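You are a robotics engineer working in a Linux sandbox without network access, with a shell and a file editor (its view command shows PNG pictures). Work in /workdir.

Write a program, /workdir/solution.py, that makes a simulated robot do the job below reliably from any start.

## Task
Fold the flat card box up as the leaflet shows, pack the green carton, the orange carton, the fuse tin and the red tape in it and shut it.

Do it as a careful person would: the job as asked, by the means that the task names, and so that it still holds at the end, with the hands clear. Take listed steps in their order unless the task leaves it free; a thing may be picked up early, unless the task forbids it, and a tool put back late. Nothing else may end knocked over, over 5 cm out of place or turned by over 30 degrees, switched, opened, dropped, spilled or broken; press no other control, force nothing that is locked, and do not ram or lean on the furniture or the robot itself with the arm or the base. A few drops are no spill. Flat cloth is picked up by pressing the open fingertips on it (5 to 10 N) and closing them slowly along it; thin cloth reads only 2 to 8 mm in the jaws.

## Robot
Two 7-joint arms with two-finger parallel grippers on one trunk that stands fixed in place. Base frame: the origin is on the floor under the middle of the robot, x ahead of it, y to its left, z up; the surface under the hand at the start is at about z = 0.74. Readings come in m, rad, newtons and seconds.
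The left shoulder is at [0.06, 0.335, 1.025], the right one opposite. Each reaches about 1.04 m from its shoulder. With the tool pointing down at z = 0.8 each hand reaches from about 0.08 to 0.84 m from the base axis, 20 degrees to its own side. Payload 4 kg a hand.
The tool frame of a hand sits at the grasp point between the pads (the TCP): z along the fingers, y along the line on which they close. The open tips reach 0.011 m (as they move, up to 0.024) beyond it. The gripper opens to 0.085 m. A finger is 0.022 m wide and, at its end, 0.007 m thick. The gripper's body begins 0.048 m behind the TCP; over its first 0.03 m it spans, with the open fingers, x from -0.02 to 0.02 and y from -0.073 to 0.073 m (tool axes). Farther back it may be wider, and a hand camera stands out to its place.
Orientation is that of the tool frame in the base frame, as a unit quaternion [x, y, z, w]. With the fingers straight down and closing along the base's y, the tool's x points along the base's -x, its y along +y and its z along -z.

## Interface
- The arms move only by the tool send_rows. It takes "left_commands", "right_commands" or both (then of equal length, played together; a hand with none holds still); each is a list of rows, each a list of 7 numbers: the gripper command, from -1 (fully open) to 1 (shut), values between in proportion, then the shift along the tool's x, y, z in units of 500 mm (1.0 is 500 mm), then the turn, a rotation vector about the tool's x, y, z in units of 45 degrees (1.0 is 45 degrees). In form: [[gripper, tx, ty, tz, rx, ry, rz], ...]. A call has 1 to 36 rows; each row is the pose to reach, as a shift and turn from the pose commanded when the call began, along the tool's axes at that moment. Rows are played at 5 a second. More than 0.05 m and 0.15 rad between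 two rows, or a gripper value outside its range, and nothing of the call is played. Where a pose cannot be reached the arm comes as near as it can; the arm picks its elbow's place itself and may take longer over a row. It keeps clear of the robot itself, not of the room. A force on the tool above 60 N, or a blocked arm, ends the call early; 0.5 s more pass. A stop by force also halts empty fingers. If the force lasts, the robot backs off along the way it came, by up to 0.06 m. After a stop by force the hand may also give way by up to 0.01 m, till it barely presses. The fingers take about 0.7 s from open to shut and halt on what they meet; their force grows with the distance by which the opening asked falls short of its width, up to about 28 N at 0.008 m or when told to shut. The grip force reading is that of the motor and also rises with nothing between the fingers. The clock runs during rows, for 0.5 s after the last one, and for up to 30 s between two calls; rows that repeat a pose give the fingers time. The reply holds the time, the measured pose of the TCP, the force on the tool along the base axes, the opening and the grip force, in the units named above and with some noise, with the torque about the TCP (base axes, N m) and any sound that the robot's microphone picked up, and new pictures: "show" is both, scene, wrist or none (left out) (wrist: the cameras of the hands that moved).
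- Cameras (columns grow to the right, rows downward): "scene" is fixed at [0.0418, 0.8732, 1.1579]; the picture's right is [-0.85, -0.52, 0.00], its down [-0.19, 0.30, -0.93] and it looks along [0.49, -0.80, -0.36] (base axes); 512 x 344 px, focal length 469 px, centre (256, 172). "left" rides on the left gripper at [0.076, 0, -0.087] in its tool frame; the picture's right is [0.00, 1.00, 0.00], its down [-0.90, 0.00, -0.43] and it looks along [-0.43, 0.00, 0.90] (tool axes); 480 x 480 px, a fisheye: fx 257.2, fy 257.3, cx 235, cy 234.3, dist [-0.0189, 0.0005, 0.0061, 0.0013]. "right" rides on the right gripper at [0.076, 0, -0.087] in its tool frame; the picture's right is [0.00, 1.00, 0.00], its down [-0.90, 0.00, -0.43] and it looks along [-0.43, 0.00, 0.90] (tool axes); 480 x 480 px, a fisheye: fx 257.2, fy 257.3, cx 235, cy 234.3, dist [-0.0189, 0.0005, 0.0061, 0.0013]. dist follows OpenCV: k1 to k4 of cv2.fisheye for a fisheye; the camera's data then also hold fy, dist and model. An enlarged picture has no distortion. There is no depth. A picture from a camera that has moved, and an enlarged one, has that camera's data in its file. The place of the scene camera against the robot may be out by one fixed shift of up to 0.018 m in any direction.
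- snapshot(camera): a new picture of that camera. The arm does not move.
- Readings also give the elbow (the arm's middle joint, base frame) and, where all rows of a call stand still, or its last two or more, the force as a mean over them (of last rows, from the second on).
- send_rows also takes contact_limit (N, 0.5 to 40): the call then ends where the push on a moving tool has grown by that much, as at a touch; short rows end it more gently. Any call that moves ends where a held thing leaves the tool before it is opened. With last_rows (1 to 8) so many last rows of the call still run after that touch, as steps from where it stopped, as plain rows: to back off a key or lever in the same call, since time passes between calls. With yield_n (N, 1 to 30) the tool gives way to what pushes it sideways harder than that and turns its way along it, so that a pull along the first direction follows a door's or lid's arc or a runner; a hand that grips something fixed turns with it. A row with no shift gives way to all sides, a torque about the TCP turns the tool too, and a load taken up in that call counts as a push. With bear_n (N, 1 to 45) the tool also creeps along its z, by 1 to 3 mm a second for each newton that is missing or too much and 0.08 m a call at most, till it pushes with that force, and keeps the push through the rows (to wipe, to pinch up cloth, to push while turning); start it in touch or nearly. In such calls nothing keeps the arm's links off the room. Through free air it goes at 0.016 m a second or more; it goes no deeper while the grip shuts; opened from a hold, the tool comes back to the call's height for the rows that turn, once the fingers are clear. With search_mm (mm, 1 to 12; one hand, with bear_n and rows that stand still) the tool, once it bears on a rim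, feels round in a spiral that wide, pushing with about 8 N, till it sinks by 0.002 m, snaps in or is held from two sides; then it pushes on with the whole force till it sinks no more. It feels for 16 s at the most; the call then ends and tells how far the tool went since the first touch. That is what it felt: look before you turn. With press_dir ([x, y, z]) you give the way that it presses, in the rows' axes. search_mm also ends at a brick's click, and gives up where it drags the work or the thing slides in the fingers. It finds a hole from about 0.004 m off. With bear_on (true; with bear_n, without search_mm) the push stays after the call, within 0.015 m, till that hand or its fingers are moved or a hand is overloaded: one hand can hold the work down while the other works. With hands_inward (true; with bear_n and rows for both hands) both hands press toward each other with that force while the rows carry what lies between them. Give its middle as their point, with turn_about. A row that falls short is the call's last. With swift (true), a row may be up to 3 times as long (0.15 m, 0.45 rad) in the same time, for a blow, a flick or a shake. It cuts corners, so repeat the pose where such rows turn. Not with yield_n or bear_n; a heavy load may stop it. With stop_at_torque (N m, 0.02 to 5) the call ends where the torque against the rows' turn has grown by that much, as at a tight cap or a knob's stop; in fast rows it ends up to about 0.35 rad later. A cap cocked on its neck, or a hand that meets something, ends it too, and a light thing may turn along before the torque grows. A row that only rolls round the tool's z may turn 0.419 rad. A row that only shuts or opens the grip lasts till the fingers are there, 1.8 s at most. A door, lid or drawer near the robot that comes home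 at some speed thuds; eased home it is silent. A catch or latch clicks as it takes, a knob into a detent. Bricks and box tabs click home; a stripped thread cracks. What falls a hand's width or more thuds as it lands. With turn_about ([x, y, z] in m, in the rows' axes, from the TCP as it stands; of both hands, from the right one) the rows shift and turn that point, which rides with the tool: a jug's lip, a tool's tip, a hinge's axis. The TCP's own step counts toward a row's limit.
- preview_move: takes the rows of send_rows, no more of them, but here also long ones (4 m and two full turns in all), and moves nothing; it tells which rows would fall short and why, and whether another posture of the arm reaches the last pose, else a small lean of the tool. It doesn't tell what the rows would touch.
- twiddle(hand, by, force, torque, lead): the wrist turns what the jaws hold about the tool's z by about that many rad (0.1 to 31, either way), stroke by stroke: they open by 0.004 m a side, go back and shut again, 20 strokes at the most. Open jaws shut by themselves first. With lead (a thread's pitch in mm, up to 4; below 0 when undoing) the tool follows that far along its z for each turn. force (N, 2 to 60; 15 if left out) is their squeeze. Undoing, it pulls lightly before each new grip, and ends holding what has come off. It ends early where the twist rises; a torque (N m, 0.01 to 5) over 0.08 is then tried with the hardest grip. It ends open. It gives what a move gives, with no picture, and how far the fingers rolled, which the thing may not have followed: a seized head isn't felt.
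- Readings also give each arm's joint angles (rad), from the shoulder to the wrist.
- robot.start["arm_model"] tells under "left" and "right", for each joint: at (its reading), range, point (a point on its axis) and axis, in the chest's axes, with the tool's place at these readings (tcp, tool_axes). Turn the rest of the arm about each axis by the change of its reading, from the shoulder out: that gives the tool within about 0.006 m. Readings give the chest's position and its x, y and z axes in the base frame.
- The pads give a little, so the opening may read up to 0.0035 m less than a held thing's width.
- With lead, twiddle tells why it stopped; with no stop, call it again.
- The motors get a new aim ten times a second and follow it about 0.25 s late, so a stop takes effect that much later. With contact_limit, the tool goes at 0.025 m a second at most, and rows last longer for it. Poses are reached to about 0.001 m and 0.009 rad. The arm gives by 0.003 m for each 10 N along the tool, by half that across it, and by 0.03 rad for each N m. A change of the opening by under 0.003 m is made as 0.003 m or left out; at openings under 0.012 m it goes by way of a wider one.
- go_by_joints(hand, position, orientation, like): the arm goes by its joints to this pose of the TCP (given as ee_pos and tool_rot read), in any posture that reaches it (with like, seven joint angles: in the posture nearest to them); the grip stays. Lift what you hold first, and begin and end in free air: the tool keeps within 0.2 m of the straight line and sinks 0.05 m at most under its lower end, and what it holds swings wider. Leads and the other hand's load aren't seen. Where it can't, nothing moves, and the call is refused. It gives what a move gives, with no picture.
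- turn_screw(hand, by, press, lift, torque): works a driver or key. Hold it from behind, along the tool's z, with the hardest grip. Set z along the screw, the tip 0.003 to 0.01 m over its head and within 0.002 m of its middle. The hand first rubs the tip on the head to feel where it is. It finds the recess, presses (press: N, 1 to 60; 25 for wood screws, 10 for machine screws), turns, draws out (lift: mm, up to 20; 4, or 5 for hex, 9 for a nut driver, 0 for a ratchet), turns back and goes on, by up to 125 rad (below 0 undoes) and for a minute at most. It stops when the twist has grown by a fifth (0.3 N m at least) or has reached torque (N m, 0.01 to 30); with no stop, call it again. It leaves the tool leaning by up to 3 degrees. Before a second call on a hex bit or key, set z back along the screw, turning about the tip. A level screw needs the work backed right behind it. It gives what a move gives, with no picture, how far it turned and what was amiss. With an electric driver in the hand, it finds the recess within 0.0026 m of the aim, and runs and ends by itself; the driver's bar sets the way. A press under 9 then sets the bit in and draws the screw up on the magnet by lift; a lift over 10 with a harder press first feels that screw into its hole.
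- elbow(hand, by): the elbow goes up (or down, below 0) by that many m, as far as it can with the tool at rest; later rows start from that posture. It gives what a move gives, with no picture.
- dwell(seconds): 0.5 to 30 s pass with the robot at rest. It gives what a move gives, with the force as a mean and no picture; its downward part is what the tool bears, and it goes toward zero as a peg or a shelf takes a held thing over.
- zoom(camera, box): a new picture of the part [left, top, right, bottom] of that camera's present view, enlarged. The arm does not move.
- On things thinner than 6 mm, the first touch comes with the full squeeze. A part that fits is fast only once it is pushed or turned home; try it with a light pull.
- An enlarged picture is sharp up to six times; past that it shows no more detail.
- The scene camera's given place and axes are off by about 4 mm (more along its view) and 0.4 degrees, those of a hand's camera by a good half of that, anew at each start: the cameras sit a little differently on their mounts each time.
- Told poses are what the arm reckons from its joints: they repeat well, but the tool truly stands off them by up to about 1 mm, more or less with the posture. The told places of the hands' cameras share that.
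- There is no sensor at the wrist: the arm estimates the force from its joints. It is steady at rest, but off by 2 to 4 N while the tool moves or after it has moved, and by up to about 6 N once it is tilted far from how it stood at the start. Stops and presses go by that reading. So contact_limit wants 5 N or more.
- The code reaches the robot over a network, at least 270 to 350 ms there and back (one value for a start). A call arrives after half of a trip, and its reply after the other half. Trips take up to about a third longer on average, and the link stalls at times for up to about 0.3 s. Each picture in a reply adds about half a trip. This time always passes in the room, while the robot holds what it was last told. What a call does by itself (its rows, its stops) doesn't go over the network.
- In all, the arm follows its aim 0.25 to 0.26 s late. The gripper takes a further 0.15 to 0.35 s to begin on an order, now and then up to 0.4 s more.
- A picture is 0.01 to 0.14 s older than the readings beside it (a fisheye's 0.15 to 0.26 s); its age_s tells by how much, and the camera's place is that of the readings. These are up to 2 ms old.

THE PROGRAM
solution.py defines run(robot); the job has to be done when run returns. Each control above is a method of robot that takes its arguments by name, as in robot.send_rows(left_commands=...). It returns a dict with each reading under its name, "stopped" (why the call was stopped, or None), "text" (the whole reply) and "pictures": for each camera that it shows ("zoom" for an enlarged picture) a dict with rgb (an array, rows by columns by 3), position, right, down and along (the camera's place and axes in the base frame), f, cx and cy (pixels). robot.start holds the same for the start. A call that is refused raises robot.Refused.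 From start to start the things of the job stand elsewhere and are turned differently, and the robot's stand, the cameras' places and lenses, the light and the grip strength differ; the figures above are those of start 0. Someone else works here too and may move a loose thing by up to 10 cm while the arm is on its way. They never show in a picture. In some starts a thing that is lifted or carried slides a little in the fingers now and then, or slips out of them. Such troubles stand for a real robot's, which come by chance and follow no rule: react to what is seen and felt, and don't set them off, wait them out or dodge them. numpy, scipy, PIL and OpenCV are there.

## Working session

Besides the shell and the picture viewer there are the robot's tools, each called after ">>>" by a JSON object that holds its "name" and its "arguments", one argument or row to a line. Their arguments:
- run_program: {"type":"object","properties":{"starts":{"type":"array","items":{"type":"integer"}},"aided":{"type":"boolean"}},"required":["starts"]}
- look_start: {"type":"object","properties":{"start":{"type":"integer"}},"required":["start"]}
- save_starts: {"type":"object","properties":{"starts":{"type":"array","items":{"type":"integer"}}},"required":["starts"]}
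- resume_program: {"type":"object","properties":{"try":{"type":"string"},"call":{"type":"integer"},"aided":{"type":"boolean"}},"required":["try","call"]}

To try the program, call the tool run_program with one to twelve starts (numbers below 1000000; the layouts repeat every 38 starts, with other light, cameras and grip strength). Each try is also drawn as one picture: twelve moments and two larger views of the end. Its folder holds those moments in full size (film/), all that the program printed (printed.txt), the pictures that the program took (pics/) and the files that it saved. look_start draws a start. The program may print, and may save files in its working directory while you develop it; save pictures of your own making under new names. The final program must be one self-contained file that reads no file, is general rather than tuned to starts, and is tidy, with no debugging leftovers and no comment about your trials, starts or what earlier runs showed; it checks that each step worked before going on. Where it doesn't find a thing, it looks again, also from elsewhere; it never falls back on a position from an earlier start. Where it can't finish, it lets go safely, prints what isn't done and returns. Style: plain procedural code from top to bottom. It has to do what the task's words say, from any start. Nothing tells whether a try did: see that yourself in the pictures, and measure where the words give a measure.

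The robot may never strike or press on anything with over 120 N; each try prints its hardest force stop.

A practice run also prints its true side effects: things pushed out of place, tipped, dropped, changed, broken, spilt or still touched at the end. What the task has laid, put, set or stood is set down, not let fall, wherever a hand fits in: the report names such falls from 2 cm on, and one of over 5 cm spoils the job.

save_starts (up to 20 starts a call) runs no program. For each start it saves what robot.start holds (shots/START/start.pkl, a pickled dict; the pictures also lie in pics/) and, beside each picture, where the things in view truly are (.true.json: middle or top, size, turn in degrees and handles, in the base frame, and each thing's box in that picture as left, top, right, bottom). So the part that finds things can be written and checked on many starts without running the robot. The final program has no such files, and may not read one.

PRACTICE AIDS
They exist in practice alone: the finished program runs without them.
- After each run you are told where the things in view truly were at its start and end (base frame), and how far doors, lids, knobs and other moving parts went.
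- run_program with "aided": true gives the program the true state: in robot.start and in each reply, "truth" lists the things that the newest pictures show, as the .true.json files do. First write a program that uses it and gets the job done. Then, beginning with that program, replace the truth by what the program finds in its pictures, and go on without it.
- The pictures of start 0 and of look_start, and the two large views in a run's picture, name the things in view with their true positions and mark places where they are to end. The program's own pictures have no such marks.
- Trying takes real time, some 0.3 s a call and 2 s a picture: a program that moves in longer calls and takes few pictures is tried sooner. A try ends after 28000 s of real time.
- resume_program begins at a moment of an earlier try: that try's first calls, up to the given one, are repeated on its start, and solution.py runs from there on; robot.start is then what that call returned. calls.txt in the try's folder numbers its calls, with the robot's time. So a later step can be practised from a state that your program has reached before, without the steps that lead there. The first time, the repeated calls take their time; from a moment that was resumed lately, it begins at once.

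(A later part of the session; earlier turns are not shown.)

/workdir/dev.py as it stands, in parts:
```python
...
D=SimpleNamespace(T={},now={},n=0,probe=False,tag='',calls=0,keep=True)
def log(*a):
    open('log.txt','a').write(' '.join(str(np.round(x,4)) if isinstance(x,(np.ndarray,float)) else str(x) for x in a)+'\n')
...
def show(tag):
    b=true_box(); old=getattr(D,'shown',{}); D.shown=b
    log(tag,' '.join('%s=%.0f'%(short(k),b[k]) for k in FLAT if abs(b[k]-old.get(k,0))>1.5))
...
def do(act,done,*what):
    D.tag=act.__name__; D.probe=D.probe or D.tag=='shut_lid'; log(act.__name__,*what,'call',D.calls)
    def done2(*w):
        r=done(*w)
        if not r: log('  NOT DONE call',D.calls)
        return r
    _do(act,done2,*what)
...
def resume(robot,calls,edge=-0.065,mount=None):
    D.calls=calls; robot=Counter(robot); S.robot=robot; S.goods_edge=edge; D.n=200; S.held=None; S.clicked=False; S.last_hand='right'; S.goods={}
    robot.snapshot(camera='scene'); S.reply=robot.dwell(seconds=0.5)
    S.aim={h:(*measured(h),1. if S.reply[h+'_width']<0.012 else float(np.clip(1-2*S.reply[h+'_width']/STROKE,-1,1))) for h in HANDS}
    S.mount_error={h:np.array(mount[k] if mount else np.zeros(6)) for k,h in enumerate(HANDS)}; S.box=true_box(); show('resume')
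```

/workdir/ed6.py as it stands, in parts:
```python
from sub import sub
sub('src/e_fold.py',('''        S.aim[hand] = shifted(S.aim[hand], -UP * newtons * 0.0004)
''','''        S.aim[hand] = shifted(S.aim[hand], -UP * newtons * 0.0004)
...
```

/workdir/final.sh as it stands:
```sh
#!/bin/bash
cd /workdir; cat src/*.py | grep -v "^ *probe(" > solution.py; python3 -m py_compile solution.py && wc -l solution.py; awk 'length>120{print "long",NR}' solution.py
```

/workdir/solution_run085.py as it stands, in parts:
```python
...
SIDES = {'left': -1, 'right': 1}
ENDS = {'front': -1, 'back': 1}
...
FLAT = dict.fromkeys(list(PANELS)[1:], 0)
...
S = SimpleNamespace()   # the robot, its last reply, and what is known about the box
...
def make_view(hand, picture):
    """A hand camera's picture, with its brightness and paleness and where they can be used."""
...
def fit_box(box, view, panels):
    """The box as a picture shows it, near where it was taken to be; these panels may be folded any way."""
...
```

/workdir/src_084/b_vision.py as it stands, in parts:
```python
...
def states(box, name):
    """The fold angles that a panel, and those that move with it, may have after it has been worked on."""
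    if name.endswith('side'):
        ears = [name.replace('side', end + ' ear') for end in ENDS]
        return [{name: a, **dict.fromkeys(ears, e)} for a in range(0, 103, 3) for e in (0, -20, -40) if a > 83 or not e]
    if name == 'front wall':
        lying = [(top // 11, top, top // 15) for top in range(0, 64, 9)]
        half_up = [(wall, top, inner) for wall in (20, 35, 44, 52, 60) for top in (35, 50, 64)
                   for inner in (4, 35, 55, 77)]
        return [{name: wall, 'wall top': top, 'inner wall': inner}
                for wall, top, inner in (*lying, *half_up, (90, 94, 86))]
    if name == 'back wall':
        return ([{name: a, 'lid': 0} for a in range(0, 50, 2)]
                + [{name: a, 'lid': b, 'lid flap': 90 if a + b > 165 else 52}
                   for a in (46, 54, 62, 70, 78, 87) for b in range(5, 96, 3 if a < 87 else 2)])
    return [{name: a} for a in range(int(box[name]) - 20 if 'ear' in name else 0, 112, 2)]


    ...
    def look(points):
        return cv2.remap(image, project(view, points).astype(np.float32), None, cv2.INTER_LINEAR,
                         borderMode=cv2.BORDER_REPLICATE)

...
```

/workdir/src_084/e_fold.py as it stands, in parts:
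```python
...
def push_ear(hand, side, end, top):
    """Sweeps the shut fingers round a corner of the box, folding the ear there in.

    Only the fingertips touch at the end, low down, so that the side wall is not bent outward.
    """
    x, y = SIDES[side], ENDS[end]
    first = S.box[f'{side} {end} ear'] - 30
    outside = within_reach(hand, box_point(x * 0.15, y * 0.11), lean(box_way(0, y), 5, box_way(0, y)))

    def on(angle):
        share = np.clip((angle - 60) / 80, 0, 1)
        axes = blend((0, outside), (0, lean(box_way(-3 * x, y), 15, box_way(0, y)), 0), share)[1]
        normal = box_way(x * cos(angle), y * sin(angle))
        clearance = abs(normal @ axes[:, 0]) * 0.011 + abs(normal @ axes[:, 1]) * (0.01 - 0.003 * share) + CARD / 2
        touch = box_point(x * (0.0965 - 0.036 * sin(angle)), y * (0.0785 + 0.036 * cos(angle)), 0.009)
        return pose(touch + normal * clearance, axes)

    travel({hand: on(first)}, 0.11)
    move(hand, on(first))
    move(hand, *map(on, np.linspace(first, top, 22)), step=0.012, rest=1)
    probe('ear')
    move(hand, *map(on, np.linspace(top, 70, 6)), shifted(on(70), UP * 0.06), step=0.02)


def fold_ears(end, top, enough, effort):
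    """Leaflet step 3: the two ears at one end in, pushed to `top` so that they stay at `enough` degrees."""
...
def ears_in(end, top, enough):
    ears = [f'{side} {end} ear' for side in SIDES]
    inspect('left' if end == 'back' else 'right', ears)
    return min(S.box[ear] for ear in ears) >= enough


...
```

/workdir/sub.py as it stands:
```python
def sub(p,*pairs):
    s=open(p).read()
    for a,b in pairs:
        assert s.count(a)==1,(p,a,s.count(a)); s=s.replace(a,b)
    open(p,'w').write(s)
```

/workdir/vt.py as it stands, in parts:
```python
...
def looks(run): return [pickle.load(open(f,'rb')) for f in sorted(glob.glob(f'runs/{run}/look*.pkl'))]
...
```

>>> {"name": "run_program", "arguments": {
  "starts": [5272],
  "aided": true
}}

```text
start 5272: the program ran to its end; ended at 268 s after 116 calls; force stops 0; side effects: none; picture: runs/086_start5272/film.png
truly, at the start (base frame, m): flat card box middle [0.429, 0.075, 0.741], turned -63.0 degrees; green carton middle [0.329, -0.295, 0.765], turned -175.0 degrees; flat card box inside top [0.431, 0.076, 0.743], turned -63.0 degrees; orange carton middle [0.322, -0.211, 0.763], turned -175.0 degrees; fuse tin middle [0.446, -0.285, 0.761], turned 95.0 degrees; red tape middle [0.438, -0.201, 0.76], turned 95.0 degrees; flat card box back wall middle [0.522, 0.123, 0.741], turned to -0.0 degrees (shut 90.0, open 0.0); flat card box left side middle [0.375, 0.182, 0.741], turned to 0.0 degrees (shut 90.0, open 0.0); flat card box right side middle [0.484, -0.031, 0.741], turned to 0.0 degrees (shut 90.0, open 0.0); flat card box front wall middle [0.337, 0.028, 0.741], turned to -0.0 degrees (shut 90.0, open 0.0); flat card box left back ear middle [0.468, 0.229, 0.741], turned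 to 0.0 degrees (shut 90.0, open 0.0); flat card box right back ear middle [0.576, 0.017, 0.741], turned to 0.0 degrees (shut 90.0, open 0.0); flat card box wall top middle [0.314, 0.016, 0.741], turned to -0.0 degrees (shut 90.0, open 0.0); flat card box left front ear middle [0.28, 0.133, 0.741], turned to -0.0 degrees (shut 90.0, open 0.0); flat card box lid middle [0.61, 0.168, 0.741], turned to 0.0 degrees (shut 90.0, open 0.0); flat card box right front ear middle [0.389, -0.079, 0.741], turned to -0.0 degrees (shut 90.0, open 0.0)
truly, at the end (base frame, m): flat card box middle [0.513, 0.088, 0.742], turned 1.0 degrees; flat card box inside top [0.513, 0.089, 0.743], turned 1.0 degrees; orange carton middle [0.322, -0.211, 0.763], turned -175.0 degrees; fuse tin middle [0.446, -0.285, 0.761], turned 95.0 degrees; red tape middle [0.438, -0.201, 0.76], turned 95.0 degrees; flat card box right back ear middle [0.586, 0.168, 0.767], turned to 87.5 degrees (shut 90.0, open 0.0); flat card box left back ear middle [0.438, 0.166, 0.767], turned to 88.2 degrees (shut 90.0, open 0.0); flat card box right side middle [0.613, 0.089, 0.764], turned to 82.3 degrees (shut 90.0, open 0.0); flat card box left side middle [0.414, 0.087, 0.764], turned to 83.3 degrees (shut 90.0, open 0.0); flat card box back wall middle [0.512, 0.192, 0.742], turned to 0.0 degrees (shut 90.0, open 0.0); flat card box right front ear middle [0.585, 0.009, 0.768], turned to 86.7 degrees (shut 90.0, open 0.0); flat card box left front ear middle [0.443, 0.008, 0.767], turned to 89.1 degrees (shut 90.0, open 0.0); flat card box front wall middle [0.514, -0.017, 0.742], turned to 0.0 degrees (shut 90.0, open 0.0); flat card box wall top middle [0.515, -0.042, 0.742], turned to -0.0 degrees (shut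 90.0, open 0.0); flat card box lid middle [0.511, 0.291, 0.742], turned to -0.0 degrees (shut 90.0, open 0.0); flat card box inner wall middle [0.515, -0.068, 0.742], turned to -0.0 degrees (shut 90.0, open 0.0)
truly, parts that move: flat card box back wall turns from 90 (shut) to 0 (open) degrees: -0 at the start, -0.3 to -0 on the way, 0 at the end; flat card box left side turns from 90 (shut) to 0 (open) degrees: 0 at the start, 0 to 161 on the way, 83.3 at the end; flat card box right side turns from 90 (shut) to 0 (open) degrees: 0 at the start, 0 to 160 on the way, 82.3 at the end; flat card box front wall turns from 90 (shut) to 0 (open) degrees: -0 at the start, -0 to 0.4 on the way, 0 at the end; flat card box left back ear turns from 90 (shut) to 0 (open) degrees: 0 at the start, -78.9 to 163.9 on the way, 88.2 at the end; flat card box right back ear turns from 90 (shut) to 0 (open) degrees: 0 at the start, -75.6 to 162.5 on the way, 87.5 at the end; flat card box wall top turns from 90 (shut) to 0 (open) degrees: -0 at the start, -0 to -0 on the way, -0 at the end; flat card box left front ear turns from 90 (shut) to 0 (open) degrees: -0 at the start, -78.9 to 165.5 on the way, 89.1 at the end
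Not done: folding the box, packing the goods, shutting the lid (stop here).
```

```bash
cd /workdir; cut -c1-170 runs/086_start5272/log.txt; cat t17.py; grep -h "look.* [LR]S[0-9]" runs/08[04]_start*/log.txt | awk '{split($5,a,"/"); if (a[2]>60) print $2,$5,$6,$7}' | sort | paste - - - - 
```

```text
     tuck (-0.073, -0.1542) -> 0.545 -0.0807
cal True e(0.5,-0.5,-0.4) [0.2, -1.8, 6.3, -0.1, 0.1, 0.1] [-2.2, -1.2, 4.5, 0.1, -0.1, -0.1]
  goods8 R0.90(1,1,-3) G0.87(0,1,-4;0) F0.81(0,1,-3) O0.81(1,-1,1;-1)
fold_side left call 17
  look9 r 0.97 e(0.0,-0.2,-0.4) (0.429,0.075,-63) 
  look10 l 0.91 e(-0.2,-1.1,-0.3)  LS94/91 LFE-41/-41 LBE-42/-41
fold_side right call 38
  look11 l 0.88 e(0.3,-1.7,-0.0) (0.430,0.073,-63) 
  look12 l 0.89 e(0.1,-1.9,0.0) (0.520,0.091,-0) 
  look13 r 0.97 e(0.0,-0.4,-0.2) (0.520,0.091,-0) 
  look14 l 0.77 e(-0.4,-1.4,-0.2)  RS89/90 RFE-39/-38 RBE-38/-38
fold_ears back 165 72 call 70
  look15 r 0.93 e(-0.1,0.4,-0.4) (0.517,0.089,1) 
  push right back ear est -38 true -38 side est 89 true 90 call 75
   .eare(-0.2,-0.5,-0.2) F[0 0 0] w0.0 tip[77 48 10] LS=90 LFE=-41 LBE=-41 RS=82 RFE=-38 RBE=162
   .aftere(-0.2,-0.5,-0.2) F[-3 -2 -2] w0.0 tip[ 68 105  69] RBE=88
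  push left back ear est -42 true -41 side est 94 true 90 call 81
   .eare(-0.2,-0.5,-0.2) F[-1  0  0] w0.0 tip[-76  46   9] LS=84 LBE=164
   .aftere(-0.2,-0.5,-0.2) F[-2 -1 -1] w0.0 tip[-68 106  69] LBE=88
  look16 l 0.69/0.69 e(-0.0,-1.2,-0.0)  LBE88/88 RBE87/88
fold_ears front 165 76 call 92
  look17 l 0.82 e(0.1,-2.2,0.0) (0.515,0.087,1) 
  push right front ear est -39 true -38 side est 89 true 82 call 97
   .eare(-0.4,-1.5,-0.0) F[-2 -3  0] w0.0 tip[ 77 -47   8] RFE=161
   .aftere(-0.4,-1.5,-0.0) F[ 1 -1 -1] w0.0 tip[  68 -105   69] RFE=87
  push left front ear est -41 true -41 side est 94 true 84 call 103
   .eare(-0.6,-1.5,-0.2) F[1 0 0] w0.0 tip[-78 -46   9] LFE=165
   .aftere(-0.6,-1.5,-0.2) F[0 0 0] w0.0 tip[ -68 -105   69] LFE=89
  look18 r 0.87 e(-0.4,0.1,-0.2)  LFE89/89 RFE90/87
  FAILED stop here call 114
end 
from vt import *
from multiprocessing import Pool
PAN={'fold_side':lambda l:None}
def one(a):
    r,n,l,line=a; t=l['truth']; p=dict(l['prior'])
    if p['front wall']>80 and l['tag']!='lock_front': p.update(LOCKED)
    if l['tag']=='shut_lid': p.update(SHUT)
    m=re.findall(r' ([A-Z]{2,3})-?\d+/',line); full={''.join(w[0] for w in k.split()).upper():k for k in FLAT if ' ' in k}
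    panels=[full[k] for k in m] if l['tag']=='fold_ears' else [full[k] for k in m[:1]]
    S.mount_error=l['mount']; v=make_view(l['hand'],l['pic'])
    b,s=fit_box(p,v,panels)
    ang=max([abs(b[k]-t[k]) for k in panels]+[0]) if l['tag']!='shut_lid' else b['back wall']+b['lid']-t['back wall']-t['lid']
    return r,n,l['tag']+l['hand'][0]+('*' if panels else ''),s,(b['x']-t['x'])*1e3,(b['y']-t['y'])*1e3,b['yaw']-t['yaw'],ang
J=[]
for d in sorted(sum((glob.glob(f'runs/{a}*') for a in sys.argv[2:]),[])):
    used={int(x):y for x,y in re.findall(r'look(\d+)(.*)',open(d+'/log.txt').read())}
    for n,l in enumerate(looks(d[5:]),1):
        if n in used and re.search(sys.argv[1],l['tag']): J.append((d[5:],n,l,used[n]))
O=Pool(2).map(one,J); np.set_printoptions(suppress=True,linewidth=200)
for g in sorted({o[2] for o in O}):
    A=np.array([o[3:] for o in O if o[2]==g]); print(g.ljust(15),len(A),'sup %.2f'%A[:,0].min(),'mean',A.mean(0)[1:].round(1),'sd',A.std(0)[1:].round(1),'max',abs(A).max(0)[1:].round(1))
for o in O:
    if np.hypot(*o[4:6])>3.5 or abs(o[7])>12: print(*o[:3],np.round(o[3:],1))
l LS90/92 LFE-40/-42 LBE-42/-42	l LS93/91 LFE-40/-40 LBE-40/-40	l LS93/91 LFE-40/-40 LBE-41/-40	l LS94/91 LFE-39/-41 LBE-41/-41
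l LS94/91 LFE-40/-41 LBE-40/-41	l LS94/91 LFE-40/-41 LBE-41/-41	l LS94/91 LFE-40/-42 LBE-41/-42	l LS94/91 LFE-41/-41 LBE-40/-41
l LS94/91 LFE-41/-41 LBE-40/-41	l LS94/91 LFE-41/-41 LBE-40/-41	l LS94/91 LFE-42/-41 LBE-42/-41	l LS95/91 LFE-39/-41 LBE-41/-41
l LS95/91 LFE-41/-41 LBE-40/-41	l LS95/91 LFE-42/-41 LBE-41/-41	l LS95/91 LFE-43/-41 LBE-41/-41	l LS95/92 LFE-42/-42 LBE-40/-42
l LS95/92 LFE-42/-42 LBE-42/-42	l RS89/89 RFE-38/-36 RBE-38/-36	l RS91/88 RFE-38/-34 RBE-38/-35	l RS91/89 RFE-39/-36 RBE-39/-36
l RS91/90 RFE-38/-38 RBE-39/-38	l RS92/89 RFE-39/-36 RBE-39/-36	l RS92/89 RFE-39/-37 RBE-40/-37	l RS92/89 RFE-39/-37 RBE-40/-37
l RS92/89 RFE-39/-37 RBE-40/-37	l RS92/90 RFE-38/-40 RBE-41/-40	l RS92/90 RFE-40/-38 RBE-40/-38	l RS92/91 RFE-38/-41 RBE-42/-41
l RS93/90 RFE-37/-39 RBE-41/-39	l RS93/90 RFE-38/-38 RBE-41/-38	l RS93/90 RFE-38/-38 RBE-41/-39	l RS93/90 RFE-39/-38 RBE-40/-38
l RS93/90 RFE-40/-38 RBE-39/-38	l RS93/90 RFE-40/-38 RBE-40/-38	l RS93/90 RFE-40/-38 RBE-40/-38	l RS93/90 RFE-40/-38 RBE-40/-38
l RS93/90 RFE-40/-39 RBE-41/-39	l RS94/90 RFE-41/-40 RBE-40/-40	l RS94/91 RFE-40/-40 RBE-39/-40	r LS92/91 LFE-40/-41 LBE-40/-41
r LS93/91 LFE-40/-42 LBE-42/-42	r LS94/91 LFE-40/-42 LBE-42/-42	r LS94/91 LFE-42/-41 LBE-39/-41	r LS94/91 LFE-42/-41 LBE-39/-42
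```

```bash
cd /workdir; sed -n 68,108p runs/085_start5272/calls.txt | tr '\n' ';'; echo; sed -n 68,116p runs/086_start5272/calls.txt | tr '\n' ';'; cat vt.py; cat runs/085_start5272/pics/092_left.json; cat > t23.py <<'E'
from vt import *
import json
from PIL import Image
def pic(f):
    j=json.load(open(f+'.json')); j['rgb']=np.array(Image.open(f+'.png').convert('RGB')); return j
L=looks('086_start5272'); S.mount_error=L[13]['mount']
for f,n,pan in (('092_left',13,['right side']),('135_right',17,['left front ear','right front ear'])):
    v=make_view(f.split('_')[1],pic('runs/085_start5272/pics/'+f))
    b,s=fit_box(L[n]['prior'],v,pan); print(f,s,{k:round(float(x),3) for k,x in b.items() if x})
E
python3 t23.py
```

```text
68 164.2 s send_rows;69 167.7 s send_rows;70 168.1 s snapshot;71 172.4 s send_rows;72 172.8 s snapshot;73 174.7 s send_rows;74 177.1 s send_rows;75 178.8 s send_rows;76 180.7 s send_rows;77 181.9 s send_rows;78 187.4 s send_rows;79 190.3 s send_rows;80 191.6 s send_rows;81 194.4 s send_rows;82 195.9 s send_rows;83 201.3 s send_rows;84 204.2 s send_rows;85 205.9 s send_rows;86 207.2 s send_rows;87 210.7 s send_rows;88 211.0 s snapshot;89 215.7 s send_rows;90 216.1 s snapshot;91 217.9 s send_rows;92 220.5 s send_rows;93 222.2 s send_rows;94 224.1 s send_rows;95 225.3 s send_rows;96 230.8 s send_rows;97 233.7 s send_rows;98 234.9 s send_rows;99 238.4 s send_rows;100 239.8 s send_rows;101 245.3 s send_rows;102 248.2 s send_rows;103 249.9 s send_rows;104 251.2 s send_rows;105 254.8 s send_rows;106 255.2 s snapshot;107 264.0 s send_rows;108 264.4 s snapshot;
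68 163.3 s send_rows;69 166.8 s send_rows;70 167.2 s snapshot;71 170.9 s send_rows;72 171.2 s snapshot;73 173.4 s send_rows;74 175.9 s send_rows;75 177.6 s send_rows;76 179.5 s send_rows;77 180.9 s send_rows;78 186.4 s send_rows;79 186.8 s snapshot;80 189.9 s send_rows;81 190.2 s snapshot;82 191.7 s send_rows;83 194.5 s send_rows;84 195.8 s send_rows;85 201.2 s send_rows;86 201.6 s snapshot;87 204.7 s send_rows;88 205.0 s snapshot;89 206.9 s send_rows;90 208.1 s send_rows;91 211.6 s send_rows;92 212.0 s snapshot;93 220.2 s send_rows;94 220.6 s snapshot;95 222.4 s send_rows;96 224.9 s send_rows;97 226.6 s send_rows;98 228.5 s send_rows;99 229.8 s send_rows;100 235.3 s send_rows;101 235.7 s snapshot;102 238.7 s send_rows;103 239.1 s snapshot;104 240.6 s send_rows;105 243.4 s send_rows;106 244.8 s send_rows;107 250.3 s send_rows;108 250.7 s snapshot;109 253.9 s send_rows;110 254.2 s snapshot;111 256.1 s send_rows;112 257.5 s send_rows;113 261.0 s send_rows;114 261.4 s snapshot;115 265.4 s send_rows;116 267.3 s send_rows;import pickle,json,time,sys,glob
exec(open('src/a_head.py').read()+open('src/b_vision.py').read())
from PIL import Image,ImageDraw
def shot(s):
    d=pickle.load(open(f'shots/{s}/start.pkl','rb')); T={}
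    for c in ('scene','right','left'):
        t=json.load(open(f'shots/{s}/pics/000_{c}.true.json'))
        T.update({x['name'].replace('flat card box ',''):x for x in (t if isinstance(t,list) else t['things'])})
    return d,T
def true_box(T):
    b=T['flat card box']; x,y=b['centre'][:2]; yaw=b['yaw']
    if all(k in T for k in ('left side','right side','front wall','back wall')):
        p=[np.array(T[k]['pivot']) for k in ('left side','right side','front wall','back wall')]
        x,y=np.mean(p+[b['centre']],0)[:2]; e=unit(p[1]-p[0]); f=unit(p[3]-p[2]); yaw=np.degrees(np.arctan2(e[1]-f[0],e[0]+f[1]))
    return dict(x=x,y=y,yaw=yaw,**{k:T[k]['now'] for k in PANELS if k in T and 'now' in T[k]})
def overlay(view,box,k=2):
    im=Image.fromarray(np.clip(view.rgb-8,0,255).astype(np.uint8)).resize((480*k,480*k),Image.BICUBIC); D=ImageDraw.Draw(im)
    px,seen=visible_edges(box,view); c=contrast(view,px[seen],[-1,0,1])[0].max(axis=1)
    for (a,b),v in zip(px[seen],c):
        D.line([*((a*.8+b*.2+.5)*k),*((a*.2+b*.8+.5)*k)],fill=(0,255,0) if v>.2 else (0,128,255) if v>.12 else (255,0,0))
    return im

def looks(run): return [pickle.load(open(f,'rb')) for f in sorted(glob.glob(f'runs/{run}/look*.pkl'))]
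def sheet(ims,cols,out='m.png'):
    w,h=ims[0].size; M=Image.new('RGB',(w*cols,h*((len(ims)+cols-1)//cols)))
    for k,i in enumerate(ims): M.paste(i,((k%cols)*w,(k//cols)*h))
    M.save(out)
def calib(L):
    S.mount_error={h:np.zeros(6) for h in HANDS}
    views=[make_view(l['hand'],l['pic']) for l in L if l['tag']=='cal']; t=L[0]['truth']
    b=refine(dict(t,x=t['x']+.003,y=t['y']-.003),views,calibrate=True)
    return b,t,views
def err(b,t): return '%.1f,%.1f,%.1f'%((b['x']-t['x'])*1e3,(b['y']-t['y'])*1e3,b['yaw']-t['yaw'])
RUNS=['036_start0','038_start13','038_start17','038_start33']
{"position": [0.5195, 0.1293, 0.9883], "right": [1.0, -0.0034, -0.0034], "down": [-0.0016, -0.9038, 0.428], "along": [-0.0045, -0.428, -0.9038], "f": 257.2, "cx": 235.0, "cy": 234.3, "fy": 257.3, "dist": [-0.0189, 0.0005, 0.0061, 0.0013], "model": "fisheye", "age_s": 0.176}092_left 0.8238475 {'left side': 94.324, 'left front ear': -41.495, 'left back ear': -41.625, 'right side': 89.149, 'x': 0.515, 'y': 0.088, 'yaw': 0.828}
135_right 0.6959637 {'left side': 94.324, 'left front ear': 87.824, 'left back ear': 87.62, 'right side': 89.223, 'right front ear': 97.389, 'right back ear': 86.615, 'x': 0.513, 'y': 0.088, 'yaw': 0.886}
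```

```bash
cd /workdir; python3 - <<'E'
from sub import sub
sub('src/b_vision.py',
("""        return [{name: a, **dict.fromkeys(ears, e)} for a in range(0, 103, 3) for e in (0, -20, -40) if a > 83 or not e]
""","""        return [{name: a, **dict.fromkeys(ears, e)} for a in range(0, 103, 3) for e in ((-25, -40) if a > 83 else (0,))]
    if name.endswith('ear') and box['front wall'] < 80:
        return [{name: a, name.split()[0] + ' side': wall} for wall in (54, 62, 70, 78, 86) for a in range(-44, 110, 4)]
"""))
E
cat > t24.py <<'E'
from vt import *
from multiprocessing import Pool
import re
def pic(f):
    j=json.load(open(f+'.json')); j['rgb']=np.array(Image.open(f+'.png').convert('RGB')); return j
def one(a):
    r,n,l,panels,kind=a; t=l['truth']; p=dict(l['prior'])
    if kind=='neg':
        for k in FLAT:
            if 'side' in k or 'ear' in k: p[k]=t[k]
    S.mount_error=l['mount']; v=make_view(l['hand'],l['pic']); t0=time.process_time()
    b,s=fit_box(p,v,panels)
    sides=[k.split()[0]+' side' for k in panels]
    return r,n,kind+l['hand'][0],s,(b['x']-t['x'])*1e3,(b['y']-t['y'])*1e3,max([b[k]-t[k] for k in panels],key=abs),max([b[k]-t[k] for k in sides],key=abs),min(b[k] for k in sides),time.process_time()-t0
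J=[]
for d in sorted(sum((glob.glob(f'runs/{a}*') for a in sys.argv[1:]),[])):
    used={int(x):y for x,y in re.findall(r'look(\d+)(.*)',open(d+'/log.txt').read())}
    for n,l in enumerate(looks(d[5:]),1):
        if n not in used: continue
        m=re.findall(r' ([A-Z]{2,3})-?\d+/',used[n]); t=l['truth']
        if l['tag']=='fold_ears' and m and t['front wall']<50: J.append((d[5:],n,l,[s+(' front ear' if 'F' in m[0] else ' back ear') for s in SIDES],'pos'))
        if l['tag']=='fold_side' and m and t[{'LS':'left side','RS':'right side'}[m[0]]]>80:
            J.append((d[5:],n,l,[s+(' front ear' if l['hand']=='right' else ' back ear') for s in SIDES if t[s+' side']>80],'neg'))
            J.append((d[5:],n,l,[{'LS':'left side','RS':'right side'}[m[0]]],'side'))
O=Pool(2).map(one,J); np.set_printoptions(suppress=True,linewidth=200)
for g in sorted({o[2] for o in O}):
    A=np.array([o[3:] for o in O if o[2]==g]); print(g.ljust(8),len(A),'sup %.2f'%A[:,0].min(),'mean',A.mean(0)[1:].round(1),'sd',A.std(0)[1:].round(1),'max',abs(A).max(0)[1:].round(1),'minside',A[:,5].min().round())
for o in O:
    if np.hypot(*o[4:6])>3.5 or abs(o[6])>10 or abs(o[7])>7: print(*o[:3],np.round(o[3:],1))
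E
python3 t23.py; time python3 t24.py 084 080
```

```text
092_left 0.7667038 {'left side': 94.324, 'left front ear': -41.495, 'left back ear': -41.625, 'right side': 89.153, 'right front ear': -39.238, 'right back ear': -38.103, 'x': 0.515, 'y': 0.088, 'yaw': 0.794}
135_right 0.9378453 {'left side': 81.001, 'left front ear': 89.97, 'left back ear': 87.62, 'right side': 73.279, 'right front ear': -15.585, 'right back ear': 86.615, 'x': 0.513, 'y': 0.088, 'yaw': 0.875}
negl     39 sup 0.70 mean [-0.4 -0.3  6.3 -2.2 88.1  3.4] sd [ 0.6  0.8 13.6  0.6  0.9  1.2] max [ 1.8  1.9 41.8  4.5 89.7  5. ] minside 86.0
negr     5 sup 0.81 mean [ 0.6 -0.1  6.2 -2.3 88.8  2.2] sd [ 0.5  0.5 14.4  0.4  0.3  0.2] max [ 1.1  1.  34.   2.8 89.1  2.4] minside 88.0
posl     22 sup 0.78 mean [-0.3 -0.1 -0.6  1.1 80.8  4.3] sd [0.6 0.9 1.  2.5 0.3 0.4] max [ 1.4  1.9  3.3  4.  81.4  4.9] minside 80.0
posr     22 sup 0.79 mean [-0.4 -0.2  2.1  1.9 81.4  4.2] sd [0.6 0.6 1.5 2.  1.2 0.4] max [ 1.6  1.7  5.   3.8 83.7  5.1] minside 80.0
sidel    39 sup 0.75 mean [-0.4 -0.5  2.8  2.8 93.1  0.6] sd [0.6 0.8 1.  1.  1.4 0.1] max [ 1.5  2.1  4.1  4.1 95.2  0.7] minside 89.0
sider    5 sup 0.82 mean [ 0.5 -0.1  2.1  2.1 93.2  0.6] sd [0.4 0.5 0.8 0.8 0.9 0.1] max [ 1.   0.9  3.   3.  94.2  0.7] minside 92.0
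080_start198 14 negl [ 0.8  0.2  0.3 38.6 -2.  87.8  4.6]
080_start2003 14 negl [ 0.8  0.  -1.4 37.3 -2.  87.4  4.8]
080_start2801 22 negl [ 0.9 -0.8 -0.  34.6 -1.5 87.4  4.8]
080_start871 12 negr [ 0.8  0.4 -1.  34.  -2.8 88.5  2.4]
084_start2801 14 negl [ 0.9 -0.6  0.3 37.9 -2.  87.8  4.5]
084_start3117 14 negl [ 0.9 -0.2 -0.7 37.8 -3.5 86.   3.9]
084_start3682 12 negl [ 0.9 -1.4 -0.7 41.8 -1.7 89.5  1.8]
real	3m17.277s
user	6m0.138s
sys	0m0.806s
```

```bash
cd /workdir; python3 - <<'E'
from sub import sub
sub('src/e_fold.py',
("""    x, y = SIDES[side], ENDS[end]
    first = S.box[f'{side} {end} ear'] - 30
""","""    x, y, ear = SIDES[side], ENDS[end], S.box[f'{side} {end} ear']
    first = ear - 30 if ear > 60 else -70
"""))
sub('src/b_vision.py',
("""        return [{name: a, **dict.fromkeys(ears, e)} for a in range(0, 103, 3) for e in ((-25, -40) if a > 83 else (0,))]
""","""        return [{name: a, **dict.fromkeys(ears, -40 if a > 83 else 0)} for a in range(0, 103, 3)]
"""))
E
cat > x12.py <<'E'


def run(robot):
    resume(robot,105,-0.13,[[0.2, -1.8, 6.3, -0.1, 0.1, 0.1],[-2.2, -1.2, 4.5, 0.1, -0.1, -0.1]])
    S.box.update({'left side':94,'right side':89,'left front ear':-40,'right front ear':-40}); D.probe=True
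    try:
        log(ears_in('front',165,76))
        do(lambda *a: fold_ears(*a[:-1],a[-1]+1), ears_in, 'front', 165, 76)
        do(crease_front, front_creased)
        do(lock_front, front_locked)
    except Failed as e: log(e)
    show('end')
E
./mk.sh dev.py x12.py; awk 'length>120{print FILENAME,FNR}' src/*.py
```

```text
1483 solution.py
```

>>> {"name": "resume_program", "arguments": {
  "try": "085_start5272",
  "call": 105,
  "aided": true
}}

```text
start 5272: the program ran to its end; ended at 428 s after 77 calls; force stops 0; side effects: none; picture: runs/087_start5272/film.png
truly, at the start (base frame, m): flat card box middle [0.429, 0.075, 0.741], turned -63.0 degrees; green carton middle [0.329, -0.295, 0.765], turned -175.0 degrees; flat card box inside top [0.431, 0.076, 0.743], turned -63.0 degrees; orange carton middle [0.322, -0.211, 0.763], turned -175.0 degrees; fuse tin middle [0.446, -0.285, 0.761], turned 95.0 degrees; red tape middle [0.438, -0.201, 0.76], turned 95.0 degrees; flat card box back wall middle [0.522, 0.123, 0.741], turned to -0.0 degrees (shut 90.0, open 0.0); flat card box left side middle [0.375, 0.182, 0.741], turned to 0.0 degrees (shut 90.0, open 0.0); flat card box right side middle [0.484, -0.031, 0.741], turned to 0.0 degrees (shut 90.0, open 0.0); flat card box front wall middle [0.337, 0.028, 0.741], turned to -0.0 degrees (shut 90.0, open 0.0); flat card box left back ear middle [0.468, 0.229, 0.741], turned to 0.0 degrees (shut 90.0, open 0.0); flat card box right back ear middle [0.576, 0.017, 0.741], turned to 0.0 degrees (shut 90.0, open 0.0); flat card box wall top middle [0.314, 0.016, 0.741], turned to -0.0 degrees (shut 90.0, open 0.0); flat card box left front ear middle [0.28, 0.133, 0.741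], turned to -0.0 degrees (shut 90.0, open 0.0); flat card box lid middle [0.61, 0.168, 0.741], turned to 0.0 degrees (shut 90.0, open 0.0); flat card box right front ear middle [0.389, -0.079, 0.741], turned to -0.0 degrees (shut 90.0, open 0.0)
truly, at the end (base frame, m): flat card box middle [0.511, 0.089, 0.742], turned 1.0 degrees; flat card box inside top [0.511, 0.091, 0.743], turned 1.0 degrees; orange carton middle [0.322, -0.211, 0.763], turned -175.0 degrees; fuse tin middle [0.446, -0.285, 0.761], turned 95.0 degrees; red tape middle [0.438, -0.201, 0.76], turned 95.0 degrees; flat card box left back ear middle [0.438, 0.168, 0.764], turned to 86.0 degrees (shut 90.0, open 0.0); flat card box right back ear middle [0.58, 0.171, 0.764], turned to 85.6 degrees (shut 90.0, open 0.0); flat card box wall top middle [0.512, 0.011, 0.786], turned to 93.8 degrees (shut 90.0, open 0.0); flat card box left side middle [0.414, 0.087, 0.764], turned to 90.3 degrees (shut 90.0, open 0.0); flat card box right side middle [0.607, 0.091, 0.764], turned to 90.4 degrees (shut 90.0, open 0.0); flat card box back wall middle [0.509, 0.194, 0.742], turned to -0.1 degrees (shut 90.0, open 0.0); flat card box inner wall middle [0.512, 0.015, 0.764], turned to 85.2 degrees (shut 90.0, open 0.0); flat card box front wall middle [0.512, 0.007, 0.764], turned to 89.4 degrees (shut 90.0, open 0.0); flat card box left front ear middle [0.444, 0.01, 0.764], turned to 89.6 degrees (shut 90.0, open 0.0); flat card box right front ear middle [0.58, 0.012, 0.764], turned to 89.6 degrees (shut 90.0, open 0.0); flat card box lid middle [0.507, 0.293, 0.741], turned to 0.0 degrees (shut 90.0, open 0.0)
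truly, parts that move: flat card box back wall turns from 90 (shut) to 0 (open) degrees: -0 at the start, -0.6 to 1.3 on the way, -0.1 at the end; flat card box left side turns from 90 (shut) to 0 (open) degrees: 0 at the start, 0 to 160.8 on the way, 90.3 at the end; flat card box right side turns from 90 (shut) to 0 (open) degrees: 0 at the start, 0 to 160.1 on the way, 90.4 at the end; flat card box front wall turns from 90 (shut) to 0 (open) degrees: -0 at the start, -0 to 90.6 on the way, 89.4 at the end; flat card box left back ear turns from 90 (shut) to 0 (open) degrees: 0 at the start, -78.7 to 163.7 on the way, 86 at the end; flat card box right back ear turns from 90 (shut) to 0 (open) degrees: 0 at the start, -75.4 to 162.6 on the way, 85.6 at the end; flat card box wall top turns from 90 (shut) to 0 (open) degrees: -0 at the start, -0 to 117.2 on the way, 93.8 at the end; flat card box left front ear turns from 90 (shut) to 0 (open) degrees: -0 at the start, -78.7 to 166.7 on the way, 89.6 at the end
```

```bash
cd /workdir; cut -c1-150 runs/087_start5272/log.txt
```

```text
resume LS=83 LFE=88 LBE=86 RS=73 RFE=-16 RBE=86
  look201 r 0.95 e(-0.1,-0.4,-0.4)  LFE90/88 LS86/83 RFE-16/-16 RS73/73
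False
<lambda> front 165 76 call 109
  look202 l 0.76 e(0.1,-2.3,-0.3) (0.513,0.088,1) 
   .eare(-0.6,-1.4,-0.3) F[ 0  1 -2] w0.0 tip[ 80 -45   9] RS=80 RFE=166
  look203 r 0.96 e(-0.3,-0.3,-0.3)  LFE88/88 LS86/83 RFE90/90 RS80/80
crease_front call 123
  look204 l 0.83 e(-0.3,-2.0,-0.2) (0.512,0.089,1) 
   .rolle(-0.7,-1.6,-0.5) F[ 1 -1  1] w0.0 tip[   1 -105   33] WT=117 IW=14 RFE=90
  look205 r 0.87 e(-0.4,0.5,-0.4)  FW4/1 WT58/61 IW3/5
lock_front call 145
  look206 l 0.74 e(-0.1,-2.0,-0.2) (0.510,0.090,1) 
   .backe(-1.1,-1.0,-0.2) F[-1  0  1] w85.1 tip[  0 -94  24] FW=43 WT=60 IW=5
   .upe(-1.1,-1.0,-0.2) F[-1 -3  4] w85.1 tip[  0 -46  55] FW=86 LFE=91 RFE=94
   .d3e(-1.1,-1.0,-0.2) F[ 0 -1  4] w46.7 tip[ -1 -60  37] FW=88 WT=84 IW=8 LS=88 LFE=95 RS=88
   .d4e(-1.1,-1.0,-0.2) F[0 1 3] w38.8 tip[  1 -63  25] WT=98 IW=26 LS=90 LFE=90 RS=90 RFE=91
   .d5e(-1.1,-1.0,-0.2) F[1 2 4] w30.8 tip[  1 -71   8] IW=58
   .d6e(-1.1,-1.2,-0.2) F[-1 -8 -1] w12.5 tip[  0 -79  11] WT=72 IW=108
   .tilt0e(-1.1,-1.2,-0.2) F[ 1  4 -8] w9.1 tip[  0 -77  11] 
   .tilt-6e(-1.1,-1.0,-0.2) F[-1  3 -3] w10.3 tip[  0 -78  14] WT=74 IW=107
     > heard: click, click
   .tilt-14e(-1.3,-0.8,-0.4) F[-2  2  2] w14.8 tip[  0 -80  14] WT=81 IW=100
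  look207 r 0.85 e(-0.4,-0.8,-0.2)  FW91/89 WT93/94 IW85/85
end WT=94 IW=85
```

```bash
cd /workdir; ./final.sh; cp solution.py solution_run088.py; rm -rf src_088; cp -r src src_088; diff solution_run085.py solution.py
```

```text
1361 solution.py
350c350,352
<         return [{name: a, **dict.fromkeys(ears, e)} for a in range(0, 103, 3) for e in (0, -20, -40) if a > 83 or not e]
---
>         return [{name: a, **dict.fromkeys(ears, -40 if a > 83 else 0)} for a in range(0, 103, 3)]
>     if name.endswith('ear') and box['front wall'] < 80:
>         return [{name: a, name.split()[0] + ' side': wall} for wall in (54, 62, 70, 78, 86) for a in range(-44, 110, 4)]
889,890c891,892
<     x, y = SIDES[side], ENDS[end]
<     first = S.box[f'{side} {end} ear'] - 30
---
>     x, y, ear = SIDES[side], ENDS[end], S.box[f'{side} {end} ear']
>     first = ear - 30 if ear > 60 else -70
```

>>> {"name": "run_program", "arguments": {
  "starts": [6084,6162,6239,6317,6396,6474,6551,6629,6706,6785,6863,6940]
}}

```text
start 6084: the program ran to its end; ended at 910 s after 374 calls; force stops 0; side effects: none; picture: runs/088_start6084/film.png
truly, at the start (base frame, m): flat card box middle [0.39, 0.139, 0.741], turned -46.0 degrees; green carton middle [0.408, -0.304, 0.765], turned -66.0 degrees; flat card box inside top [0.391, 0.14, 0.743], turned -46.0 degrees; orange carton middle [0.331, -0.338, 0.763], turned -66.0 degrees; fuse tin middle [0.361, -0.197, 0.761], turned -156.0 degrees; red tape middle [0.284, -0.23, 0.76], turned -156.0 degrees; small goods board middle [0.345, -0.264, 0.745], turned -156.0 degrees; flat card box right front ear middle [0.394, -0.021, 0.741], turned to -0.0 degrees (shut 90.0, open 0.0); flat card box front wall middle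 [0.314, 0.067, 0.741], turned to -0.0 degrees (shut 90.0, open 0.0); flat card box wall top middle [0.295, 0.05, 0.741], turned to -0.0 degrees (shut 90.0, open 0.0); flat card box inner wall middle [0.277, 0.032, 0.741], turned to 0.0 degrees (shut 90.0, open 0.0); flat card box right side middle [0.472, 0.053, 0.741], turned to 0.0 degrees (shut 90.0, open 0.0); flat card box left front ear middle [0.23, 0.152, 0.741], turned to -0.0 degrees (shut 90.0, open 0.0); flat card box right back ear middle [0.547, 0.124, 0.741], turned to 0.0 degrees (shut 90.0, open 0.0); flat card box back wall middle [0.465, 0.211, 0.741], turned to -0.0 degrees (shut 90.0, open 0.0); flat card box left side middle [0.308, 0.226, 0.741], turned to 0.0 degrees (shut 90.0, open 0.0)
truly, at the end (base frame, m): flat card box middle [0.51, 0.026, 0.741], turned 1.0 degrees; flat card box inside top [0.51, 0.028, 0.743], turned 1.0 degrees; fuse tin middle [0.472, -0.001, 0.753], turned -65.0 degrees; flat card box wall top middle [0.512, -0.052, 0.786], turned to 93.0 degrees (shut 90.0, open 0.0); flat card box front wall middle [0.512, -0.055, 0.764], turned to 89.4 degrees (shut 90.0, open 0.0); flat card box lid flap middle [0.512, -0.044, 0.767], turned to 86.2 degrees (shut 90.0, open 0.0); flat card box inner wall middle [0.512, -0.048, 0.764], turned to 86.1 degrees (shut 90.0, open 0.0); flat card box lid middle [0.51, 0.034, 0.786], turned to 93.3 degrees (shut 90.0, open 0.0); flat card box right lid wing middle [0.6, 0.032, 0.769], turned to 97.9 degrees (shut 90.0, open 0.0); flat card box left lid wing middle [0.421, 0.029, 0.769], turned to 97.8 degrees (shut 90.0, open 0.0); flat card box right side middle [0.607, 0.028, 0.764], turned to 89.5 degrees (shut 90.0, open 0.0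); flat card box left side middle [0.414, 0.025, 0.764], turned to 89.5 degrees (shut 90.0, open 0.0); flat card box back wall middle [0.509, 0.109, 0.764], turned to 87.3 degrees (shut 90.0, open 0.0); flat card box right back ear middle [0.58, 0.106, 0.764], turned to 89.4 degrees (shut 90.0, open 0.0); flat card box left back ear middle [0.438, 0.104, 0.764], turned to 89.4 degrees (shut 90.0, open 0.0); small goods board middle [0.345, -0.264, 0.745], turned -156.0 degrees
truly, parts that move: flat card box right front ear turns from 90 (shut) to 0 (open) degrees: -0 at the start, -76 to 162.6 on the way, 89.6 at the end; flat card box front wall turns from 90 (shut) to 0 (open) degrees: -0 at the start, -0 to 90.7 on the way, 89.4 at the end; flat card box wall top turns from 90 (shut) to 0 (open) degrees: -0 at the start, -0 to 118.7 on the way, 93 at the end; flat card box inner wall turns from 90 (shut) to 0 (open) degrees: 0 at the start, 0 to 108.5 on the way, 86.1 at the end; flat card box right side turns from 90 (shut) to 0 (open) degrees: 0 at the start, 0 to 160.2 on the way, 89.5 at the end; flat card box left front ear turns from 90 (shut) to 0 (open) degrees: -0 at the start, -78.8 to 165.1 on the way, 89.6 at the end; flat card box right back ear turns from 90 (shut) to 0 (open) degrees: 0 at the start, -75.9 to 172 on the way, 89.4 at the end; flat card box back wall turns from 90 (shut) to 0 (open) degrees: -0 at the start, -0.1 to 90.8 on the way, 87.3 at the end
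The box is folded, packed and shut.

start 6162: the program ran to its end; ended at 907 s after 377 calls; force stops 1, the hardest at 60 N; side effects: none; picture: runs/088_start6162/film.png
truly, at the start (base frame, m): flat card box middle [0.624, 0.157, 0.741], turned -1.0 degrees; green carton middle [0.628, -0.102, 0.765], turned 11.0 degrees; flat card box inside top [0.624, 0.159, 0.743], turned -1.0 degrees; orange carton middle [0.644, -0.184, 0.763], turned 11.0 degrees; fuse tin middle [0.513, -0.124, 0.761], turned -79.0 degrees; red tape middle [0.529, -0.206, 0.76], turned -79.0 degrees; small goods board middle [0.575, -0.155, 0.745], turned -79.0 degrees; flat card box left side middle [0.505, 0.159, 0.741], turned to 0.0 degrees (shut 90.0, open 0.0); flat card box left back ear middle [0.507, 0.263, 0.741], turned to 0.0 degrees (shut 90.0, open 0.0); flat card box back wall middle [0.626, 0.261, 0.741], turned to -0.0 degrees (shut 90.0, open 0.0); flat card box left front ear middle [0.503, 0.052, 0.741], turned to -0.0 degrees (shut 90.0, open 0.0); flat card box left lid wing middle [0.518, 0.365, 0.741], turned to 0.0 degrees (shut 90.0, open 0.0); flat card box front wall middle [0.622, 0.053, 0.741], turned to -0.0 degrees (shut 90.0, open 0.0); flat card box lid middle [0.628, 0.36, 0.741], turned to 0.0 degrees (shut 90.0, open 0.0); flat card box wall top middle [0.622, 0.027, 0.741], turned to -0.0 degrees (shut 90.0, open 0.0); flat card box inner wall middle [0.622, 0.001, 0.741], turned to 0.0 degrees (shut 90.0, open 0.0)
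truly, at the end (base frame, m): flat card box middle [0.519, 0.098, 0.741], turned -2.0 degrees; green carton middle [0.479, 0.132, 0.757], turned -2.0 degrees; flat card box inside top [0.519, 0.099, 0.743], turned -2.0 degrees; flat card box wall top middle [0.516, 0.019, 0.786], turned to 91.1 degrees (shut 90.0, open 0.0); flat card box front wall middle [0.516, 0.016, 0.764], turned to 89.3 degrees (shut 90.0, open 0.0); flat card box lid flap middle [0.517, 0.027, 0.769], turned to 86.9 degrees (shut 90.0, open 0.0); flat card box inner wall middle [0.516, 0.023, 0.764], turned to 88.0 degrees (shut 90.0, open 0.0); flat card box lid middle [0.519, 0.105, 0.787], turned to 92.6 degrees (shut 90.0, open 0.0); flat card box left lid wing middle [0.429, 0.105, 0.77], turned to 96.7 degrees (shut 90.0, open 0.0); flat card box right lid wing middle [0.609, 0.099, 0.77], turned to 98.0 degrees (shut 90.0, open 0.0); flat card box left side middle [0.422, 0.101, 0.764], turned to 89.3 degrees (shut 90.0, open 0.0); flat card box right side middle [0.616, 0.094, 0.764], turned to 89.3 degrees (shut 90.0, open 0.0); small goods board middle [0.575, -0.155, 0.745], turned -79.0 degrees; flat card box back wall middle [0.522, 0.18, 0.764], turned to 87.2 degrees (shut 90.0, open 0.0); flat card box left back ear middle [0.451, 0.179, 0.764], turned to 89.3 degrees (shut 90.0, open 0.0); flat card box right back ear middle [0.593, 0.174, 0.764], turned to 89.3 degrees (shut 90.0, open 0.0)
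truly, parts that move: flat card box left side turns from 90 (shut) to 0 (open) degrees: 0 at the start, 0 to 160.9 on the way, 89.3 at the end; flat card box left back ear turns from 90 (shut) to 0 (open) degrees: 0 at the start, -78.8 to 172 on the way, 89.3 at the end; flat card box back wall turns from 90 (shut) to 0 (open) degrees: -0 at the start, -0.1 to 90.7 on the way, 87.2 at the end; flat card box left front ear turns from 90 (shut) to 0 (open) degrees: -0 at the start, -78.9 to 164.7 on the way, 89.6 at the end; flat card box left lid wing turns from 90 (shut) to 0 (open) degrees: 0 at the start, 0 to 172 on the way, 96.7 at the end; flat card box front wall turns from 90 (shut) to 0 (open) degrees: -0 at the start, -0 to 90.7 on the way, 89.3 at the end; flat card box lid turns from 90 (shut) to 0 (open) degrees: 0 at the start, -0.7 to 92.6 on the way, 92.6 at the end; flat card box wall top turns from 90 (shut) to 0 (open) degrees: -0 at the start, -0 to 117.5 on the way, 91.1 at the end
The box is folded, packed and shut.

start 6239: the program ran to its end; ended at 896 s after 362 calls; force stops 0; side effects: none; picture: runs/088_start6239/film.png
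truly, at the start (base frame, m): flat card box middle [0.497, 0.106, 0.741], turned -22.0 degrees; green carton middle [0.345, -0.217, 0.765], turned 143.0 degrees; flat card box inside top [0.498, 0.108, 0.743], turned -22.0 degrees; orange carton middle [0.395, -0.15, 0.763], turned 143.0 degrees; fuse tin middle [0.438, -0.288, 0.761], turned 53.0 degrees; red tape middle [0.489, -0.221, 0.76], turned 53.0 degrees; small goods board middle [0.419, -0.221, 0.745], turned 53.0 degrees; flat card box left side middle [0.387, 0.152, 0.741], turned to 0.0 degrees (shut 90.0, open 0.0); flat card box front wall middle [0.458, 0.01, 0.741], turned to -0.0 degrees (shut 90.0, open 0.0); flat card box left front ear middle [0.347, 0.053, 0.741], turned to -0.0 degrees (shut 90.0, open 0.0); flat card box back wall middle [0.537, 0.203, 0.741], turned to -0.0 degrees (shut 90.0, open 0.0); flat card box left back ear middle [0.427, 0.248, 0.741], turned to 0.0 degrees (shut 90.0, open 0.0); flat card box wall top middle [0.448, -0.014, 0.741], turned to -0.0 degrees (shut 90.0, open 0.0); flat card box inner wall middle [0.438, -0.037, 0.741], turned to 0.0 degrees (shut 90.0, open 0.0); flat card box right side middle [0.607, 0.061, 0.741], turned to 0.0 degrees (shut 90.0, open 0.0); flat card box right front ear middle [0.567, -0.038, 0.741], turned to -0.0 degrees (shut 90.0, open 0.0)
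truly, at the end (base frame, m): flat card box middle [0.511, 0.04, 0.741], turned 1.0 degrees; green carton middle [0.472, 0.073, 0.757], turned -180.0 degrees; flat card box inside top [0.511, 0.042, 0.743], turned 1.0 degrees; orange carton middle [0.552, 0.074, 0.755], turned -179.0 degrees; flat card box wall top middle [0.512, -0.038, 0.786], turned to 93.4 degrees (shut 90.0, open 0.0); flat card box lid flap middle [0.512, -0.03, 0.771], turned to 87.3 degrees (shut 90.0, open 0.0); flat card box front wall middle [0.512, -0.041, 0.764], turned to 89.4 degrees (shut 90.0, open 0.0); flat card box inner wall middle [0.512, -0.034, 0.764], turned to 85.7 degrees (shut 90.0, open 0.0); flat card box lid middle [0.511, 0.048, 0.788], turned to 92.0 degrees (shut 90.0, open 0.0); flat card box right lid wing middle [0.6, 0.045, 0.771], turned to 97.5 degrees (shut 90.0, open 0.0); flat card box left lid wing middle [0.421, 0.043, 0.771], turned to 96.9 degrees (shut 90.0, open 0.0); flat card box right side middle [0.607, 0.042, 0.764], turned to 89.6 degrees (shut 90.0, open 0.0); flat card box left side middle [0.414, 0.039, 0.764], turned to 89.6 degrees (shut 90.0, open 0.0); small goods board middle [0.419, -0.221, 0.745], turned 53.0 degrees; flat card box back wall middle [0.51, 0.123, 0.764], turned to 87.1 degrees (shut 90.0, open 0.0); flat card box right back ear middle [0.581, 0.12, 0.764], turned to 89.4 degrees (shut 90.0, open 0.0)
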